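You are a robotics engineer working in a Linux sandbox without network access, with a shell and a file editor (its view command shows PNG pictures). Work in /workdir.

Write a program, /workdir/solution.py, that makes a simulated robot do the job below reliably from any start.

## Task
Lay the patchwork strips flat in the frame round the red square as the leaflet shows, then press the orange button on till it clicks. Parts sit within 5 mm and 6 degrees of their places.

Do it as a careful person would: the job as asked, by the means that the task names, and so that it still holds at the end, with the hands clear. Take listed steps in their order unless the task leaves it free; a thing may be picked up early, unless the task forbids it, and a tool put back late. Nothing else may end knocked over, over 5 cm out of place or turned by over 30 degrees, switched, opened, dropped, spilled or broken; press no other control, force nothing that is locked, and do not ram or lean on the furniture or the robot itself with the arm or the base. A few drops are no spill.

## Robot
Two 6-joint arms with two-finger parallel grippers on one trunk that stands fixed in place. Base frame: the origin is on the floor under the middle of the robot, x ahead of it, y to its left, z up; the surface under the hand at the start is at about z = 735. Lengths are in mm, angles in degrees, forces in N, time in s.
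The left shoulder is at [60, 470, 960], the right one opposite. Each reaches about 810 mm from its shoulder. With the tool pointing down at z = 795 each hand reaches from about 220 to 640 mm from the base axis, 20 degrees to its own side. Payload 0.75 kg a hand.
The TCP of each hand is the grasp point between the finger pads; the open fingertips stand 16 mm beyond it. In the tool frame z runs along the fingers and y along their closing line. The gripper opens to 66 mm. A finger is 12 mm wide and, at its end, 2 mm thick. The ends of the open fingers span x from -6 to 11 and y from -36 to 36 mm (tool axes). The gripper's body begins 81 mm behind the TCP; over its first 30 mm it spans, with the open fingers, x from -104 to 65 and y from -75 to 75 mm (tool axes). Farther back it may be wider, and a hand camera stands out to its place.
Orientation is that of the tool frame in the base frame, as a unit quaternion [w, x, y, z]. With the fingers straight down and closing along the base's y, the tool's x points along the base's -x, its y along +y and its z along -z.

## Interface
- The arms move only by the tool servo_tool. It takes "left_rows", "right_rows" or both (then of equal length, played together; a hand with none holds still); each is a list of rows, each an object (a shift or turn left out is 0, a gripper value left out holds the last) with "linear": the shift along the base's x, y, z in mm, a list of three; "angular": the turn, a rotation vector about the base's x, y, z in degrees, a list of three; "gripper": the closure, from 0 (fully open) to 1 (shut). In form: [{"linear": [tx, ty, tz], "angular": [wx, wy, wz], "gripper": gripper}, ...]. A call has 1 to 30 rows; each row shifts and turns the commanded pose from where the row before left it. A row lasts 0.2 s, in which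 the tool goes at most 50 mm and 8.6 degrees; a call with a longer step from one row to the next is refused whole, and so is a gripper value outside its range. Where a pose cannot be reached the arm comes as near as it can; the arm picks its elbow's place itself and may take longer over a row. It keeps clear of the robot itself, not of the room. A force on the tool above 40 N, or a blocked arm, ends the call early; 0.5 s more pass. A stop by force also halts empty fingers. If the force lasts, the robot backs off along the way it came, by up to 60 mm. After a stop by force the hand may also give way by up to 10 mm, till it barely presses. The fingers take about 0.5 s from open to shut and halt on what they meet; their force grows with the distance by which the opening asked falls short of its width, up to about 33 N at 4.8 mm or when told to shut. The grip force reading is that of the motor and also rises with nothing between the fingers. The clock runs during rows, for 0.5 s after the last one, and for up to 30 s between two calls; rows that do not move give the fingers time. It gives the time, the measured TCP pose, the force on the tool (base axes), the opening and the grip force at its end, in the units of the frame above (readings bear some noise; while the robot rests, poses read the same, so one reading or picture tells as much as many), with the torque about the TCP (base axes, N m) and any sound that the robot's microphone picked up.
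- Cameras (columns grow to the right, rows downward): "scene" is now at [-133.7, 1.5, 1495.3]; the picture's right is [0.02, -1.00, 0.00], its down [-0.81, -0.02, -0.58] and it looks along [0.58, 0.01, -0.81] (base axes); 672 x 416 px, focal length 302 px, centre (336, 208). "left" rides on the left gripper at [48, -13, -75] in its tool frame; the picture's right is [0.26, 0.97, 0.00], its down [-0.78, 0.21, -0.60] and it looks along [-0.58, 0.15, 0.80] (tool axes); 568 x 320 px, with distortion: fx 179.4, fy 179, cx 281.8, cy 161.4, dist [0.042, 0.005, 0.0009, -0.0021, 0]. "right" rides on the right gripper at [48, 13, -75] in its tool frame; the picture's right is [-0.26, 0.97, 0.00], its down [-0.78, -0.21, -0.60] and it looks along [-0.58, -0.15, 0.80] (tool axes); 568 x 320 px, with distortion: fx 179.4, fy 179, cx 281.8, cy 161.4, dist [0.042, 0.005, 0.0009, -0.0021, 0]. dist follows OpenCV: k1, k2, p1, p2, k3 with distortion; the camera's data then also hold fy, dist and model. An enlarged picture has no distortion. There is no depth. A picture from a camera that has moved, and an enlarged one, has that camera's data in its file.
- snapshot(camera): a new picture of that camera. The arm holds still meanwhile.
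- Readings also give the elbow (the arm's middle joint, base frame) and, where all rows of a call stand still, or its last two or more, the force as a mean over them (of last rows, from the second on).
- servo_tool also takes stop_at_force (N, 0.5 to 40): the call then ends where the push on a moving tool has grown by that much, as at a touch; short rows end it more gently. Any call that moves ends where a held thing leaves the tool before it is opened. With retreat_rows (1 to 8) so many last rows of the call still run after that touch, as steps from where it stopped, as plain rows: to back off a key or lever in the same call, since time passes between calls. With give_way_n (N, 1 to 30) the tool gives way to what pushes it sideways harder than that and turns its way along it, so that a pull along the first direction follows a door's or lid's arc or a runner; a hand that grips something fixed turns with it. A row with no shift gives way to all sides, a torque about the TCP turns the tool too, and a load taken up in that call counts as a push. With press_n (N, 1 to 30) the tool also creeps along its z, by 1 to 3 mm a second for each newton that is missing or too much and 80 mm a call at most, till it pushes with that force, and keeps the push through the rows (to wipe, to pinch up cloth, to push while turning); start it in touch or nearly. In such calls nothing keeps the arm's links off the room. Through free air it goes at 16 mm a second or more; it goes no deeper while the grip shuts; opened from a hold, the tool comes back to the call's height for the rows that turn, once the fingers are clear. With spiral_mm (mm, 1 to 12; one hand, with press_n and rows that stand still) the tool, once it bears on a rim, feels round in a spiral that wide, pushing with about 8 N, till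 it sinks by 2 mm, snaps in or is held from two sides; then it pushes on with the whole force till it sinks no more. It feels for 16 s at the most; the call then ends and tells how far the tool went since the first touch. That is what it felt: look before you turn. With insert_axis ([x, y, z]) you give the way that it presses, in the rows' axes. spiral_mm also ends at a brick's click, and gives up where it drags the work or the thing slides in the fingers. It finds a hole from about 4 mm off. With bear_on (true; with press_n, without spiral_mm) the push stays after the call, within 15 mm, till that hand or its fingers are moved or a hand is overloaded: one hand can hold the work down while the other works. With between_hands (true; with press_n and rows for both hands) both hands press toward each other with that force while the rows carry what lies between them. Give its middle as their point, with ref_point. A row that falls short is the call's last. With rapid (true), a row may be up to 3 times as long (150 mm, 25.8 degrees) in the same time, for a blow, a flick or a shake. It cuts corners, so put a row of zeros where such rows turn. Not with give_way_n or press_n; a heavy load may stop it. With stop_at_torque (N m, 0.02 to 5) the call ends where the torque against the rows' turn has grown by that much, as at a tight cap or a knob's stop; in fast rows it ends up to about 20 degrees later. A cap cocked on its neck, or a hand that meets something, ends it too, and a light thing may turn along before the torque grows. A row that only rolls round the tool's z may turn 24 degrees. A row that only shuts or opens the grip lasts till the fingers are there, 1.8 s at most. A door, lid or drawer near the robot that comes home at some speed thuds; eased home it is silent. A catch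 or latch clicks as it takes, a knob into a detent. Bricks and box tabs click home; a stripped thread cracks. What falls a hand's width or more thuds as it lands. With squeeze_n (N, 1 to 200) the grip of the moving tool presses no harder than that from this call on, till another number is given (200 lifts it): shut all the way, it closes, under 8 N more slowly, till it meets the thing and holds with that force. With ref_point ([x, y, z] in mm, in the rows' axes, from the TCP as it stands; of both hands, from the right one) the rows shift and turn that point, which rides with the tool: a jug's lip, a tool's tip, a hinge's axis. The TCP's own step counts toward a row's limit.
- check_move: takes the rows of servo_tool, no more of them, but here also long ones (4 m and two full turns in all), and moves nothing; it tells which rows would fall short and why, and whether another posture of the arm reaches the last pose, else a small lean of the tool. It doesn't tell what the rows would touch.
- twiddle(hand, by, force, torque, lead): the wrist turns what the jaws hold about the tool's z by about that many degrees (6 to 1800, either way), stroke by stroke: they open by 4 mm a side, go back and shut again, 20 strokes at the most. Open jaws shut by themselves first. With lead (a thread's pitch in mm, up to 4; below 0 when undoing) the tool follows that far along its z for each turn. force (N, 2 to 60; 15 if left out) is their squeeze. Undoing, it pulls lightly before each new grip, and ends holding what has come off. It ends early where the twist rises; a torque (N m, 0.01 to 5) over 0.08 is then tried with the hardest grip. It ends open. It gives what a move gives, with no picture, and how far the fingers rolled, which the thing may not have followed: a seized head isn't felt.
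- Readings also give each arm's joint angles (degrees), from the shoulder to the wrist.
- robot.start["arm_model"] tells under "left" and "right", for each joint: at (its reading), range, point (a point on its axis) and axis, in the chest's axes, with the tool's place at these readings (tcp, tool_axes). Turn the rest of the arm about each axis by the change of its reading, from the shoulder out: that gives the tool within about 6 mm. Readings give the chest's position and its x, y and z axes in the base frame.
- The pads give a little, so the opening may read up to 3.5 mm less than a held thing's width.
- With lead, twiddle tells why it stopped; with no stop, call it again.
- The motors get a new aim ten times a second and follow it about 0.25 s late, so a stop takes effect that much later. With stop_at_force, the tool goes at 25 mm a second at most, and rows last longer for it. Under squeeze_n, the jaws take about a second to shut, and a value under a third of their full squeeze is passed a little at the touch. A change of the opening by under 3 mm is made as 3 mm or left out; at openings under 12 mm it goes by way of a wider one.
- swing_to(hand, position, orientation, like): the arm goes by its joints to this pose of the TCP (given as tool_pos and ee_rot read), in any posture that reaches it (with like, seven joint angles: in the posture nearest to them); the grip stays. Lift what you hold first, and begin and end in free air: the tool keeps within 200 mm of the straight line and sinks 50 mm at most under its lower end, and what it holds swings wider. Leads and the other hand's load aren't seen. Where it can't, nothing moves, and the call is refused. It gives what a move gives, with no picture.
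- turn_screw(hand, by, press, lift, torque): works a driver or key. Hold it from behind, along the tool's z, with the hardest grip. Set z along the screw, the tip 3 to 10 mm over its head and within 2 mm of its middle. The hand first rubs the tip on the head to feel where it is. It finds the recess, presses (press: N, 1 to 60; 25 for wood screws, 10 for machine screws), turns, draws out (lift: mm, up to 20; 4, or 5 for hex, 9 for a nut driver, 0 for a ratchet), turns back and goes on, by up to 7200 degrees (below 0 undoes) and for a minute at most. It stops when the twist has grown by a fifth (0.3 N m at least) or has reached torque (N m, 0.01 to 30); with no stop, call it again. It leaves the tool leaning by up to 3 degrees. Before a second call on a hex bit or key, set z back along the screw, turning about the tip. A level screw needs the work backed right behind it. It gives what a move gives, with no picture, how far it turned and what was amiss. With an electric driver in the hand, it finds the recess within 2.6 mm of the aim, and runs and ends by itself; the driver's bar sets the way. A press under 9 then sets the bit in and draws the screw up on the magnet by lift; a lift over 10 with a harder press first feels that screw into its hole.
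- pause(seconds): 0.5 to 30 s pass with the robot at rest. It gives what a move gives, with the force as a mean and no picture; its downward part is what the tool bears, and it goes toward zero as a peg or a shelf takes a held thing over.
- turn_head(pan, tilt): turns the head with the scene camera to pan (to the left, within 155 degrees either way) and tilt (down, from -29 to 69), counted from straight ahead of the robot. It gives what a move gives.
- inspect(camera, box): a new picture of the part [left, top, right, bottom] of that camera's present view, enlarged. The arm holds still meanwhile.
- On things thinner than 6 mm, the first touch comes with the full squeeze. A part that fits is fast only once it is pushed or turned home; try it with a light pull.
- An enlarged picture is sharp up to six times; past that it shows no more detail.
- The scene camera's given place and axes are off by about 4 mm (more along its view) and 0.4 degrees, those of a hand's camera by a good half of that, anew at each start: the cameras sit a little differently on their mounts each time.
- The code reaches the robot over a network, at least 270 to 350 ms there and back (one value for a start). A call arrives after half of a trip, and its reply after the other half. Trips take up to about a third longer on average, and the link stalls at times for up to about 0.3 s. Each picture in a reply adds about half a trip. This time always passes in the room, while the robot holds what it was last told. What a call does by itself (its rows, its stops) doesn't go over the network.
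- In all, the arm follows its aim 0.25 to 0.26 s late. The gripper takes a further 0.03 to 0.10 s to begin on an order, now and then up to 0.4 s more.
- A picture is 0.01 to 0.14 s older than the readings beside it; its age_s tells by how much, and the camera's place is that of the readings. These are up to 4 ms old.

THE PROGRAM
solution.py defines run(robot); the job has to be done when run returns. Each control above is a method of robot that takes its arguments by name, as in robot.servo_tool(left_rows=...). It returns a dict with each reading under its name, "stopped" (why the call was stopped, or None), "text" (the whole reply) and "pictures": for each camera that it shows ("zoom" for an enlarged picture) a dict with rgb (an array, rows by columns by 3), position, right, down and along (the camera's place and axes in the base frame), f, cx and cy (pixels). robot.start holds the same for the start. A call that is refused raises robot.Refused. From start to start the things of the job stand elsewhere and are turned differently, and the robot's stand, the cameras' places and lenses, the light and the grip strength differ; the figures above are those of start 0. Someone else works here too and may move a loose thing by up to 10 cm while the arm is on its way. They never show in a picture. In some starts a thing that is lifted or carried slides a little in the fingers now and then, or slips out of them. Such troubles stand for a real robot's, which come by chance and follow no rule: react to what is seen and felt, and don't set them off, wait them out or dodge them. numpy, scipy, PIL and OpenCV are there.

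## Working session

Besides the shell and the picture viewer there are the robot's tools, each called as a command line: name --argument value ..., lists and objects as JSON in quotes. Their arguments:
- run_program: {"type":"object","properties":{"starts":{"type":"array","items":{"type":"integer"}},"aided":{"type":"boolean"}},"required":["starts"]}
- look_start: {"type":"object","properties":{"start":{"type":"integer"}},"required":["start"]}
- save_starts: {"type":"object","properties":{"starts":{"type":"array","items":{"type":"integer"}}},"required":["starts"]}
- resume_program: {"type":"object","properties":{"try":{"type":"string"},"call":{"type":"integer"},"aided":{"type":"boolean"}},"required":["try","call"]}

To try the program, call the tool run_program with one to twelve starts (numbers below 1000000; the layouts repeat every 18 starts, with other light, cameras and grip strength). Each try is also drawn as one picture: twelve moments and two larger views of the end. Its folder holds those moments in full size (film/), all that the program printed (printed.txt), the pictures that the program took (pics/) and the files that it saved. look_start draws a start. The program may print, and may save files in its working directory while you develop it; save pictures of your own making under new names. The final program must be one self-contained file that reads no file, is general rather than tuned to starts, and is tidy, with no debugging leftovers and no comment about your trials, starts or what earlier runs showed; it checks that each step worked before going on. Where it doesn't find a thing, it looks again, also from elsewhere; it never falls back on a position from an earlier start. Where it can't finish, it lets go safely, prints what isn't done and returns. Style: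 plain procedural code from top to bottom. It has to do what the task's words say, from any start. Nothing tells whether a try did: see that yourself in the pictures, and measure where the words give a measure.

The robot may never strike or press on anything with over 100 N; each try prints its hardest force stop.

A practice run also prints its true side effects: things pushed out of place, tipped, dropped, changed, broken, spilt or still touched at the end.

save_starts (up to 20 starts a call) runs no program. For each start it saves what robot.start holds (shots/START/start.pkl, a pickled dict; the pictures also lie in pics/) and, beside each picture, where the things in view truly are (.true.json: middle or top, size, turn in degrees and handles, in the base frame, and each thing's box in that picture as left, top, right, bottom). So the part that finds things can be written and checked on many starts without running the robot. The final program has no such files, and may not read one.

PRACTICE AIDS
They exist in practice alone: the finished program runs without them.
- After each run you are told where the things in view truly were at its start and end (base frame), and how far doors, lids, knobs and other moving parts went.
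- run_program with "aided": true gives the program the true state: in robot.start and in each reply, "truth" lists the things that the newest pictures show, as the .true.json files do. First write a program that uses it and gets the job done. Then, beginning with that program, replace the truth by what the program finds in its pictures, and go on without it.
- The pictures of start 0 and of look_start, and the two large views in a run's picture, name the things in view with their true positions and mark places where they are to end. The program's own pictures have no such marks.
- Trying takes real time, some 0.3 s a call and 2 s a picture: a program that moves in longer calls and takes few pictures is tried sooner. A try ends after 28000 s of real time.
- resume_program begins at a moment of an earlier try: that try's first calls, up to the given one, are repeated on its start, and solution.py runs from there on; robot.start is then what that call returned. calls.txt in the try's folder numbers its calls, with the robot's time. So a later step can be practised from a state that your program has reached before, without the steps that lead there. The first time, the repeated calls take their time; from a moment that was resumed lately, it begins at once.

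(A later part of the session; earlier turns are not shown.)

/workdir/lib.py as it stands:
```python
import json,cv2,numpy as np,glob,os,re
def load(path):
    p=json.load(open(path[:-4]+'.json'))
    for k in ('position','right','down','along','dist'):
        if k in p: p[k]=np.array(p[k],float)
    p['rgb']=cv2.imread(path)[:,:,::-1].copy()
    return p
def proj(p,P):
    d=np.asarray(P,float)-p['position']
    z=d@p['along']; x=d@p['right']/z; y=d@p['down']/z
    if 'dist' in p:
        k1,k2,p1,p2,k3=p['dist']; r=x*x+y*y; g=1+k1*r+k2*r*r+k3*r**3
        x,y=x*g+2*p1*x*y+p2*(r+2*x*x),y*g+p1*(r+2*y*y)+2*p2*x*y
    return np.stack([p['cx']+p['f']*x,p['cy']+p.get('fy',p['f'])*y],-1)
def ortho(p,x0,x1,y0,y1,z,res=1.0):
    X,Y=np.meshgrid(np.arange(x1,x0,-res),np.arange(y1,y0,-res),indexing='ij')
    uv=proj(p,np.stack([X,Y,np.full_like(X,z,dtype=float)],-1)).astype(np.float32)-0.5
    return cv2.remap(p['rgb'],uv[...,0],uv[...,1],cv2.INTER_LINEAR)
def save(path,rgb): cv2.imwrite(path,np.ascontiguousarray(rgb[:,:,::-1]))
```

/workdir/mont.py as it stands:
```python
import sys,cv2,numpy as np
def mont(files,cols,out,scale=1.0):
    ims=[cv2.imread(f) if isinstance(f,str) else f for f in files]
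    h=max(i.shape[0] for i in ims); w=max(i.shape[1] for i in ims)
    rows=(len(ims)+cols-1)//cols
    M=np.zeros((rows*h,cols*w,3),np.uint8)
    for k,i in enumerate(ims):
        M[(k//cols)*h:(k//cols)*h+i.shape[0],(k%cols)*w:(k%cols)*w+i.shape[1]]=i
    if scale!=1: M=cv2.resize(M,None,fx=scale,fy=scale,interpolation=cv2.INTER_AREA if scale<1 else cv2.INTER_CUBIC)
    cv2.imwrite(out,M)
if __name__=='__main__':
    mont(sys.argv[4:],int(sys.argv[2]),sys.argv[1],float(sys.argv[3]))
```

View /workdir/pics/m.png

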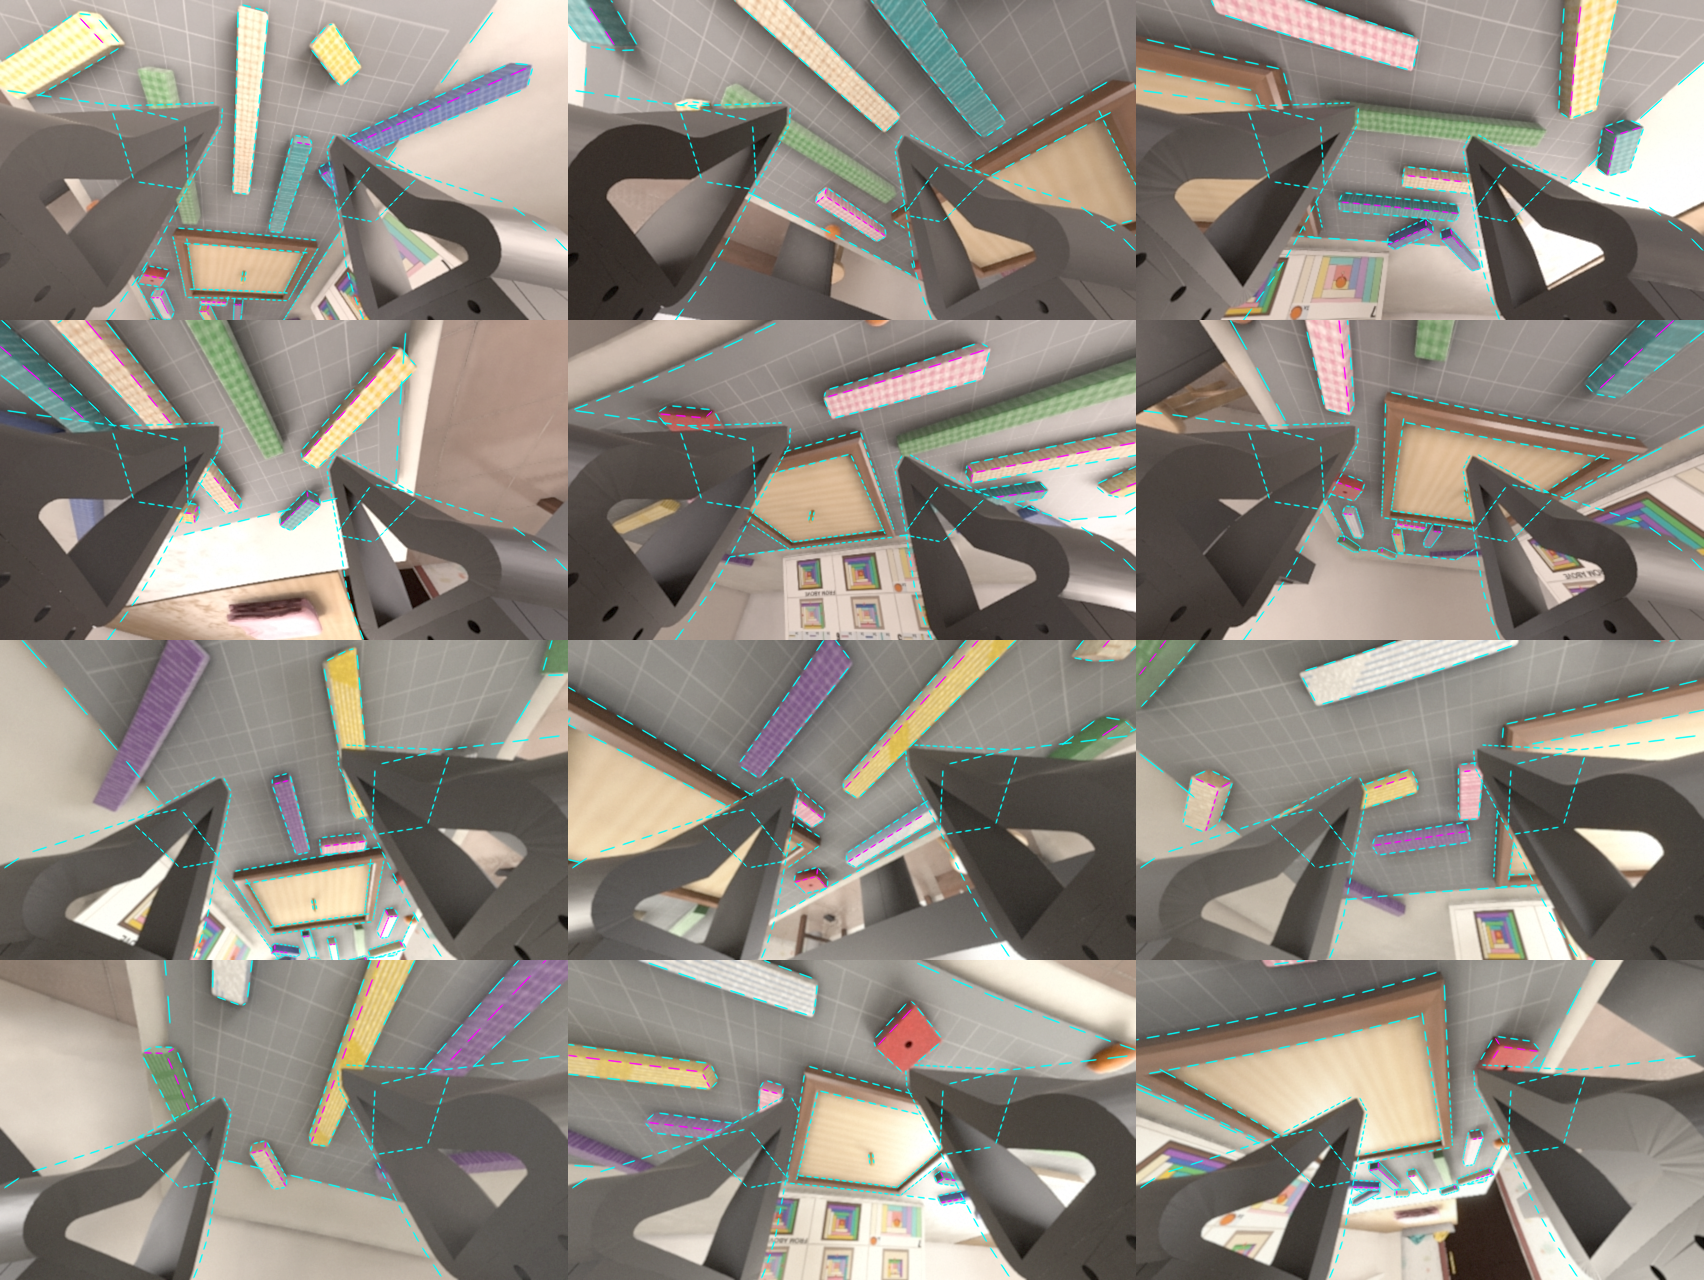

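```bash
cd /workdir && ls -la && wc -l src/*.py kin.py dev.py t5.py
```

```text
total 2232
drwxr-xr-x  8 agent agent    4096 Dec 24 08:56 .
drwxr-xr-x 22 root  root     4096 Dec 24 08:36 ..
-rw-r--r--  1 agent agent   77587 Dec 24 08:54 H.pkl
-rw-r--r--  1 agent agent 2115199 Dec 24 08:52 W.pkl
-rw-r--r--  1 agent agent    1996 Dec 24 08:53 dev.py
drwxr-xr-x  2 agent agent    4096 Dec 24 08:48 exp
-rw-r--r--  1 agent agent    1567 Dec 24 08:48 ident.py
-rw-r--r--  1 agent agent    1213 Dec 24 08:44 kin.py
-rw-r--r--  1 agent agent     936 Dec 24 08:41 lib.py
-rw-r--r--  1 agent agent     621 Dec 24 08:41 mont.py
drwxr-xr-x  2 agent agent    4096 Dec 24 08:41 pics
drwxr-xr-x 25 agent agent    4096 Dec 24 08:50 runs
drwxr-xr-x 20 agent agent    4096 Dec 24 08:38 shots
-rw-r--r--  1 agent agent    4165 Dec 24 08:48 solution.py
drwxr-xr-x  2 agent agent    4096 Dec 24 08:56 src
drwxr-xr-x  3 agent agent    4096 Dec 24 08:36 start0
-rw-r--r--  1 agent agent    2408 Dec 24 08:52 t1.py
-rw-r--r--  1 agent agent    2113 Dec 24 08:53 t2.py
-rw-r--r--  1 agent agent    1961 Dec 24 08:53 t3.py
-rw-r--r--  1 agent agent    2455 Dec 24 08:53 t4.py
-rw-r--r--  1 agent agent    1811 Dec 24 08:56 t5.py
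-rw-r--r--  1 agent agent     528 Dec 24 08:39 tab.py
  200 src/a_geometry.py
  164 src/b_fit.py
  205 src/c_survey.py
   26 kin.py
   36 dev.py
   26 t5.py
  657 total
```

```bash
cd /workdir && cat src/a_geometry.py src/b_fit.py
```

```text
import cv2
import numpy as np
from scipy import ndimage
from scipy.spatial import ConvexHull
from scipy.spatial.transform import Rotation

# ---------------------------------------------------------------- the kit

TABLE_Z = 735.0
MAT_Z = 741.0
MAT = np.array([360.0, 880.0])
FLOOR = 6.0            # heights in the frame, from its underside
WALL = 16.0
PIN_TOP = 29.0
OUTER = 116.0          # half widths of the frame
INNER = 100.5
WIDTH = 20.0           # section of a strip
THICK = 16.0
TIP = 16.0             # from the tool point to the ends of the fingers

RINGS = [
    [("yellow", 40), ("pink", 60), ("teal", 60), ("blue", 80)],
    [("cream", 80), ("yellow", 100), ("green", 100), ("purple", 120)],
    [("pink", 120), ("white", 140), ("blue", 140), ("teal", 160)],
    [("yellow", 160), ("cream", 180), ("purple", 180), ("green", 200)],
]

# Log ratios of red and of blue to green, against the grey of the mat.
TINTS = {"red": (0.94, -0.06), "orange": (0.65, -0.7), "yellow": (0.14, -0.52), "pink": (0.27, 0.05),
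         "teal": (-0.49, 0.02), "blue": (-0.15, 0.39), "cream": (0.1, -0.18), "green": (-0.3, -0.37),
         "purple": (0.28, 0.39), "white": (0.0, 0.0), "brown": (0.3, -0.23), "grey": (0.0, 0.0)}

# ---------------------------------------------------------------- geometry

X, Y, Z = np.eye(3)


def unit(v):
    return v / (np.linalg.norm(v, axis=-1, keepdims=True) + 1e-12)


def bell(value, width):
    return np.exp(-0.5 * (value / width) ** 2)


def ramp(value, low, high):
    return np.clip((value - low) / (high - low), 0, 1)


def shift(x=0.0, y=0.0, z=0.0):
    T = np.eye(4)
    T[:3, 3] = x, y, z
    return T


def turn(x=0.0, y=0.0, z=0.0):
    """The pose turned by a rotation vector in degrees."""
    T = np.eye(4)
    T[:3, :3] = cv2.Rodrigues(np.radians([x, y, z]))[0]
    return T


def inverse(T):
    return np.linalg.inv(T)


def apply(T, points):
    return np.asarray(points, float) @ T[:3, :3].T + T[:3, 3]


def moved(T, twist):
    """The pose shifted by twist[:3] and turned about its own origin by twist[3:], in base axes."""
    out = turn(*twist[3:]) @ T
    out[:3, 3] = T[:3, 3] + twist[:3]
    return out


def twist_between(A, B):
    spin = Rotation.from_matrix(B[:3, :3] @ A[:3, :3].T).as_rotvec(degrees=True)
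    return np.r_[B[:3, 3] - A[:3, 3], spin]


def yaw_of(T):
    return np.degrees(np.arctan2(T[1, 0], T[0, 0]))


def corners(low, high):
    return np.array([[x, y, z] for x in (low[0], high[0]) for y in (low[1], high[1])
                     for z in (low[2], high[2])], float)


def convex(points, radius=0.0, shortest=7.0, piece=14.0):
    """A convex solid rounded by radius: its faces, and its edges cut into short pieces."""
    points = np.asarray(points, float)
    hull = ConvexHull(points)
    edges = []
    for i, neighbours in enumerate(hull.neighbors):
        for k, j in enumerate(neighbours):
            first, second = hull.equations[i, :3], hull.equations[j, :3]
            a, b = points[np.delete(hull.simplices[i], k)]
            length = np.linalg.norm(b - a)
            if j > i and first @ second < 0.9999 and length >= shortest:
                count = int(np.ceil(length / piece))
                step = (b - a) / count
                edges += [[a + step * (m + 0.5), step / 2, first, second] for m in range(count)]
    planes = np.unique(hull.equations.round(6), axis=0) - [0, 0, 0, radius]
    return {"points": points, "planes": planes, "radius": radius,
            "edges": np.array(edges).reshape(-1, 4, 3)}


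def block(size, radius=0.0, centre=(0, 0, 0), **cut):
    half = np.array(size) / 2 - radius
    return convex(corners(-half, half) + centre, radius, **cut)


def frame_solids():
    profile = [(OUTER, 0), (OUTER, WALL - 3), (OUTER - 3, WALL), (INNER + 1.5, WALL),
               (INNER, WALL - 1.5), (INNER, FLOOR)]
    wall = [[r, side * r, z] for r, z in profile for side in (-1, 1)]
    solids = [convex(apply(turn(z=90 * k), wall), shortest=50) for k in range(4)]
    return solids + [block([6, 6, PIN_TOP - FLOOR + 2], 2.95, [0, 0, (PIN_TOP + FLOOR - 2) / 2])]


def button_solids():
    angles = np.radians(np.arange(0, 360, 22.5))
    rings = [(10.0, -4.0), (10.0, 1.0), (5.0, 4.0)]
    return [convex([[r * np.cos(a), r * np.sin(a), z] for r, z in rings for a in angles], 3.0, shortest=1.5)]


def finger_solids(opening, margin=0.0):
    tip = corners([-2.1, 0, TIP], [7.75, 2.1, TIP])[::2]
    blade = np.r_[tip, corners([-15, 3.5, -20], [14, 20.5, -20])[::2]]
    knuckle = np.r_[blade[4:], corners([-23, 5, -50], [24, 25, -42]), corners([-18, 6, -81], [16, 25, -80])]
    return [convex((points + [0, opening / 2, 0]) * [1, side, 1], margin, piece=4)
            for points in (blade, knuckle) for side in (-1, 1)]


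def hidden(eye, points, bodies, slack=1.0):
    """Which points lie behind some body, seen from eye."""
    out = np.zeros(len(points), bool)
    reach = 1 - slack / np.linalg.norm(points - eye, axis=1)
    for body in bodies:
        local = inverse(body["pose"])
        start, rays = apply(local, eye), (points - eye) @ local[:3, :3].T
        for solid in body["solids"]:
            normals = solid["planes"][:, :3]
            rate = rays @ normals.T
            cross = -(normals @ start + solid["planes"][:, 3]) / np.where(abs(rate) < 1e-9, 1e-9, rate)
            enter = np.where(rate < 0, cross, 0).max(1)
            leave = np.where(rate >= 0, cross, 9).min(1)
            out |= (enter < leave) & (enter < reach)
    return out


def make_bodies():
    """All things on the table, the pieces in the leaflet's order, each with its place in the frame."""
    def body(name, colour, solids, **more):
        return name, dict(name=name, colour=colour, solids=solids, pose=None, sure=False, **more)

    level = FLOOR + THICK / 2
    board = apply(turn(y=30), corners([-3, -212, 0], [20, 212, 300]))
    bodies = [body("mat", "grey", [block([*MAT, 6], 0, [0, 0, -3], piece=30)]),
              body("leaflet", "grey", [convex(board)]),
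              body("frame", "brown", frame_solids()),
              body("red square", "red", [block([39.6, 39.6, THICK], 1.5, piece=8)], creases=True,
                   size=np.array([40, 40, THICK]), turns=4, place=shift(z=level), ring=0)]
    for ring, strips in enumerate(RINGS, 1):
        for side, (colour, length) in enumerate(strips):
            # A strip's x runs along it and its y points away from the red square.
            place = turn(z=-90 * (side + 1)) @ shift(-10 if side in (1, 2) else 0, 10 + WIDTH * ring, level)
            solid = block([length - 0.4, WIDTH - 0.4, THICK], 1.5, piece=9)
            bodies.append(body(f"{colour} {length} mm strip", colour, [solid], creases=True,
                               size=np.array([length, WIDTH, THICK]), turns=2, place=place, ring=ring))
    bodies.append(body("orange button", "orange", button_solids(), size=np.array([26.0, 26.0, 14.0]),
                       turns=12, place=shift(z=FLOOR + THICK + 7), ring=5))
    return dict(bodies)


def pieces(bodies):
    return [body for body in bodies.values() if "size" in body]


def located(bodies, but=None):
    return [body for body in bodies.values() if body["pose"] is not None and body is not but]


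def clearance(points, bodies):
    """For each point, about how far it is from the nearest of the bodies."""
    least = np.full(np.shape(points)[:-1], 999.0)
    for body in bodies:
        local = apply(inverse(body["pose"]), points)
        for solid in body["solids"]:
            least = np.minimum(least, (local @ solid["planes"][:, :3].T + solid["planes"][:, 3]).max(-1))
    return least


def beyond(body, half, points):
    """How far points lie outside a rectangle round the body's middle, seen from above."""
    return (abs(apply(inverse(body["pose"]), points)[..., :2]) - half).max(-1)


# ---------------------------------------------------------------- fitting models to pictures

SCAN = 32              # samples to either side of an edge


def as_view(picture):
    pose = np.eye(4)
    pose[:3] = np.array([picture[key] for key in ("right", "down", "along", "position")], float).T
    pose[:3, :3] = Rotation.from_matrix(pose[:3, :3]).as_matrix()
    return {"rgb": np.asarray(picture["rgb"], np.float32), "pose": pose, "grey": np.zeros(2),
            "f": np.array([picture["f"], picture.get("fy", picture["f"])]),
            "centre": np.array([picture["cx"], picture["cy"]]) - 0.5,
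            "dist": np.array(picture.get("dist", np.zeros(5)), float), "covers": []}


def project(view, points):
    """Pixels of points; far outside the picture for those behind the camera."""
    local = apply(inverse(view["pose"]), points)
    depth = np.maximum(local[..., 2], 0.2 * np.linalg.norm(local, axis=-1))
    x, y = local[..., 0] / depth, local[..., 1] / depth
    k1, k2, p1, p2, k3 = view["dist"]
    r = x * x + y * y
    gain = 1 + r * (k1 + r * (k2 + r * k3))
    bent = np.stack([x * gain + 2 * p1 * x * y + p2 * (r + 2 * x * x),
                     y * gain + p1 * (r + 2 * y * y) + 2 * p2 * x * y], -1)
    return np.where(local[..., 2:] > 0, bent * view["f"] + view["centre"], -9999)


def colours_at(view, points):
    """Colours at an array of points; NaN outside the picture."""
    pixels = project(view, points).astype(np.float32).reshape(len(points), -1, 2)
    colours = cv2.remap(view["rgb"], pixels, None, cv2.INTER_LINEAR, borderValue=(np.nan,) * 3)
    return colours.reshape(np.shape(points))


def tint(rgb):
    """Log ratios of red and blue to green, and log brightness."""
    log = np.log(rgb + 6.0)
    return np.stack([log[..., 0] - log[..., 1], log[..., 2] - log[..., 1], log.mean(-1)], -1)


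def outline(eye, body):
    """Pieces of the body's edges that face the eye: middle, half length, normal, and whether on the outline."""
    start = apply(inverse(body["pose"]), eye)
    found = []
    for solid in body["solids"]:
        middle, half, first, second = solid["edges"].transpose(1, 0, 2)
        sight = unit(start - middle)
        facing = np.sort([(first * sight).sum(1), (second * sight).sum(1)], axis=0)
        rim = (facing[0] < 0) & (facing[1] >= 0)
        crease = (facing[0] > 0.25) & body.get("creases", False)
        outward = unit(first + second)
        normal = unit(np.cross(half, sight))
        downward = (first - second) * np.sign((second - first) @ body["pose"][2, :3] + 1e-9)[:, None]
        normal *= np.sign((normal * np.where(rim[:, None], outward, downward)).sum(1, keepdims=True) + 1e-9)
        middle = middle + solid["radius"] * np.where(rim[:, None], normal, outward)
        found.append(np.c_[middle, half, normal, rim][rim | crease])
    found = np.concatenate(found)
    axes = body["pose"][:3, :3]
    return apply(body["pose"], found[:, :3]), found[:, 3:6] @ axes.T, found[:, 6:9] @ axes.T, found[:, 9] > 0


def lever(points, normals, origin):
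    """How far each point goes along its normal per unit of a twist about origin."""
    return np.c_[normals, np.radians(np.cross(points - origin, normals))]


def scan_edges(view, body, bodies, origin, spread):
    """For each visible piece of the body's edges, how edge-like the picture is at each offset across it."""
    eye = view["pose"][:3, 3]
    middle, half, normal, rim = outline(eye, body)
    others = [b for b in bodies if b["name"] != body["name"]] + view["covers"]
    probes = np.concatenate([middle + 0.7 * half, middle - 0.7 * half])
    seen = ~(hidden(eye, probes, others, 2.5) | hidden(eye, probes, [body], 12.0))
    seen &= np.isfinite(colours_at(view, probes)[:, 0])
    seen = seen.reshape(2, -1).all(0)
    sight = unit(middle - eye)
    pixel = np.linalg.norm(middle - eye, axis=1) * (sight @ view["pose"][:3, 2]) / view["f"][0]
    seen &= (pixel > 0) & (pixel < 2.6) & (np.linalg.norm(np.cross(half, sight), axis=1) > 0.6 * pixel)
    if not seen.any():
        return None
    middle, half, normal, rim, pixel = (a[seen] for a in (middle, half, normal, rim, pixel))
    rows = lever(middle, normal, origin)
    step = np.maximum(np.maximum(0.5 * pixel, 0.15), (3 * np.linalg.norm(rows @ spread, axis=1) + 3) / SCAN)
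    across = np.arange(-SCAN, SCAN + 1)[None, :, None, None] * (step[:, None] * normal)[:, None, None]
    along = np.linspace(-0.9, 0.9, 10)[None, None, :, None] * half[:, None, None]
    profile = colours_at(view, middle[:, None, None] + across + along).mean(2)

    blind = np.isnan(profile[..., 0])
    profile = np.nan_to_num(profile)
    width = np.clip(np.maximum(1.6, 2.5 * pixel) / step, 1, 10).round().astype(int)[:, None]
    index, each = np.arange(2 * SCAN + 1), np.arange(len(profile))[:, None]
    total = np.cumsum(np.dstack([profile, blind]), 1) - np.dstack([profile, blind]) / 2
    inside = (total - total[each, np.maximum(index - width, 0)]) / width[..., None]
    outside = (total[each, np.minimum(index + width, 2 * SCAN)] - total) / width[..., None]
    inner, outer = tint(inside[..., :3]), tint(outside[..., :3])
    own = np.array(TINTS[body["colour"]])
    belongs = bell(np.linalg.norm(inner[..., :2] - view["grey"] - own, axis=-1), 0.12 + 0.35 * np.linalg.norm(own))
    strength = np.linalg.norm((inner - outer) * [1, 1, 0.3], axis=-1) * (0.1 + 0.9 * belongs)
    strength[(inside[..., 3] + outside[..., 3] > 0) | (index < width) | (index > 2 * SCAN - width)] = 0
    slope = (np.gradient(profile, axis=1) * unit(outside[..., :3] - inside[..., :3])).sum(-1)
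    return {"rows": rows, "step": step, "pixel": pixel, "middle": middle, "half": half, "rim": rim,
            "score": strength / (strength + 0.15), "slope": ndimage.gaussian_filter1d(slope, 1.0, axis=1)}


def best_twist(scans, spread, search):
    """The twist, within the spread, that lays the model's edges on those of the pictures."""
    rows, step, pixel, score, slope = (np.concatenate([s[key] for s in scans])
                                       for key in ("rows", "step", "pixel", "score", "slope"))
    effect = rows @ spread
    each, index = np.arange(len(rows)), np.arange(-SCAN, SCAN + 1)
    noise = 0.3 + 0.4 * pixel
    guess = np.zeros(spread.shape[1])
    if search:
        random = np.random.default_rng(0)
        tries = random.normal(size=(3000, len(guess)))
        tries[:1000] *= 0.4
        for blur, scatter in ((3.0, 0.3), (2.0, 0.15), (1.2, 0.07), (0.8, 0.03), (0.6, 0.0)):
            smooth = ndimage.gaussian_filter1d(score ** 2, blur, axis=1)
            at = np.clip(np.rint(tries @ effect.T / step).astype(int) + SCAN, 0, 2 * SCAN)
            merit = smooth[each, at].mean(1) * np.exp(-0.008 * (tries ** 2).sum(1))
            best = tries[np.argsort(-merit)[:40]]
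            tries = np.r_[best, np.repeat(best, 25, 0) + scatter * random.normal(size=(1000, len(guess)))]
        guess = best[0]
    for window in (3.0, 2.0, 1.5):
        gap = (index * step[:, None] - (effect @ guess)[:, None]) / noise[:, None]
        peak = np.argmax(score * np.exp(-0.5 * (gap / (2.5 * window)) ** 2), 1)
        near = np.exp(-0.5 * ((index + SCAN - peak[:, None]) / 2.5) ** 2) * np.maximum(slope, 1e-3) ** 2
        offset = step * (near @ index) / near.sum(1)
        for _ in range(4):
            trust = 1 / (1 + ((offset - effect @ guess) / (window * noise)) ** 2) ** 2
            trust *= np.clip(score[each, peak] / 0.4, 0, 1) ** 2
            weighted = effect.T * trust / noise ** 2 / 3
            certainty = weighted @ effect + np.eye(len(guess))
            guess = np.linalg.solve(certainty, weighted @ offset)
    left = spread @ np.linalg.cholesky(np.linalg.inv(certainty))
    return {"twist": spread @ guess, "spread": left, "support": trust.mean(), "count": trust.sum(),
            "offset": offset, "trust": trust, "rest": offset - effect @ guess, "scans": scans}


def fit_body(views, body, bodies, spread):
    """Where the body truly lies, near its supposed pose."""
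    body, fit = dict(body), {"support": 0.0, "count": 0.0, "spread": spread}
    for scale in (1.0, 0.4):
        scans = [scan_edges(v, body, bodies, body["pose"][:3, 3], spread * scale) for v in views]
        if any(scans):
            fit = best_twist([s for s in scans if s], spread * scale, scale == 1.0)
            body["pose"] = moved(body["pose"], fit["twist"])
    return dict(fit, pose=body["pose"])


def fit_camera(view, marks, bodies, spread):
    """Where the camera truly is, by the edges of bodies whose places are known."""
    view, fit = dict(view), {"support": 0.0, "count": 0.0, "spread": spread}
    for scale in (1.0, 0.4):
        scans = [scan_edges(view, b, bodies, view["pose"][:3, 3], spread * scale) for b in marks]
        if any(scans):
            fit = best_twist([s for s in scans if s], spread * scale, scale == 1.0)
            change = moved(view["pose"], -fit["twist"]) @ inverse(view["pose"])
            view["pose"] = change @ view["pose"]
            view["covers"] = [dict(c, pose=change @ c["pose"]) for c in view["covers"]]
    return dict(fit, view=view)
```

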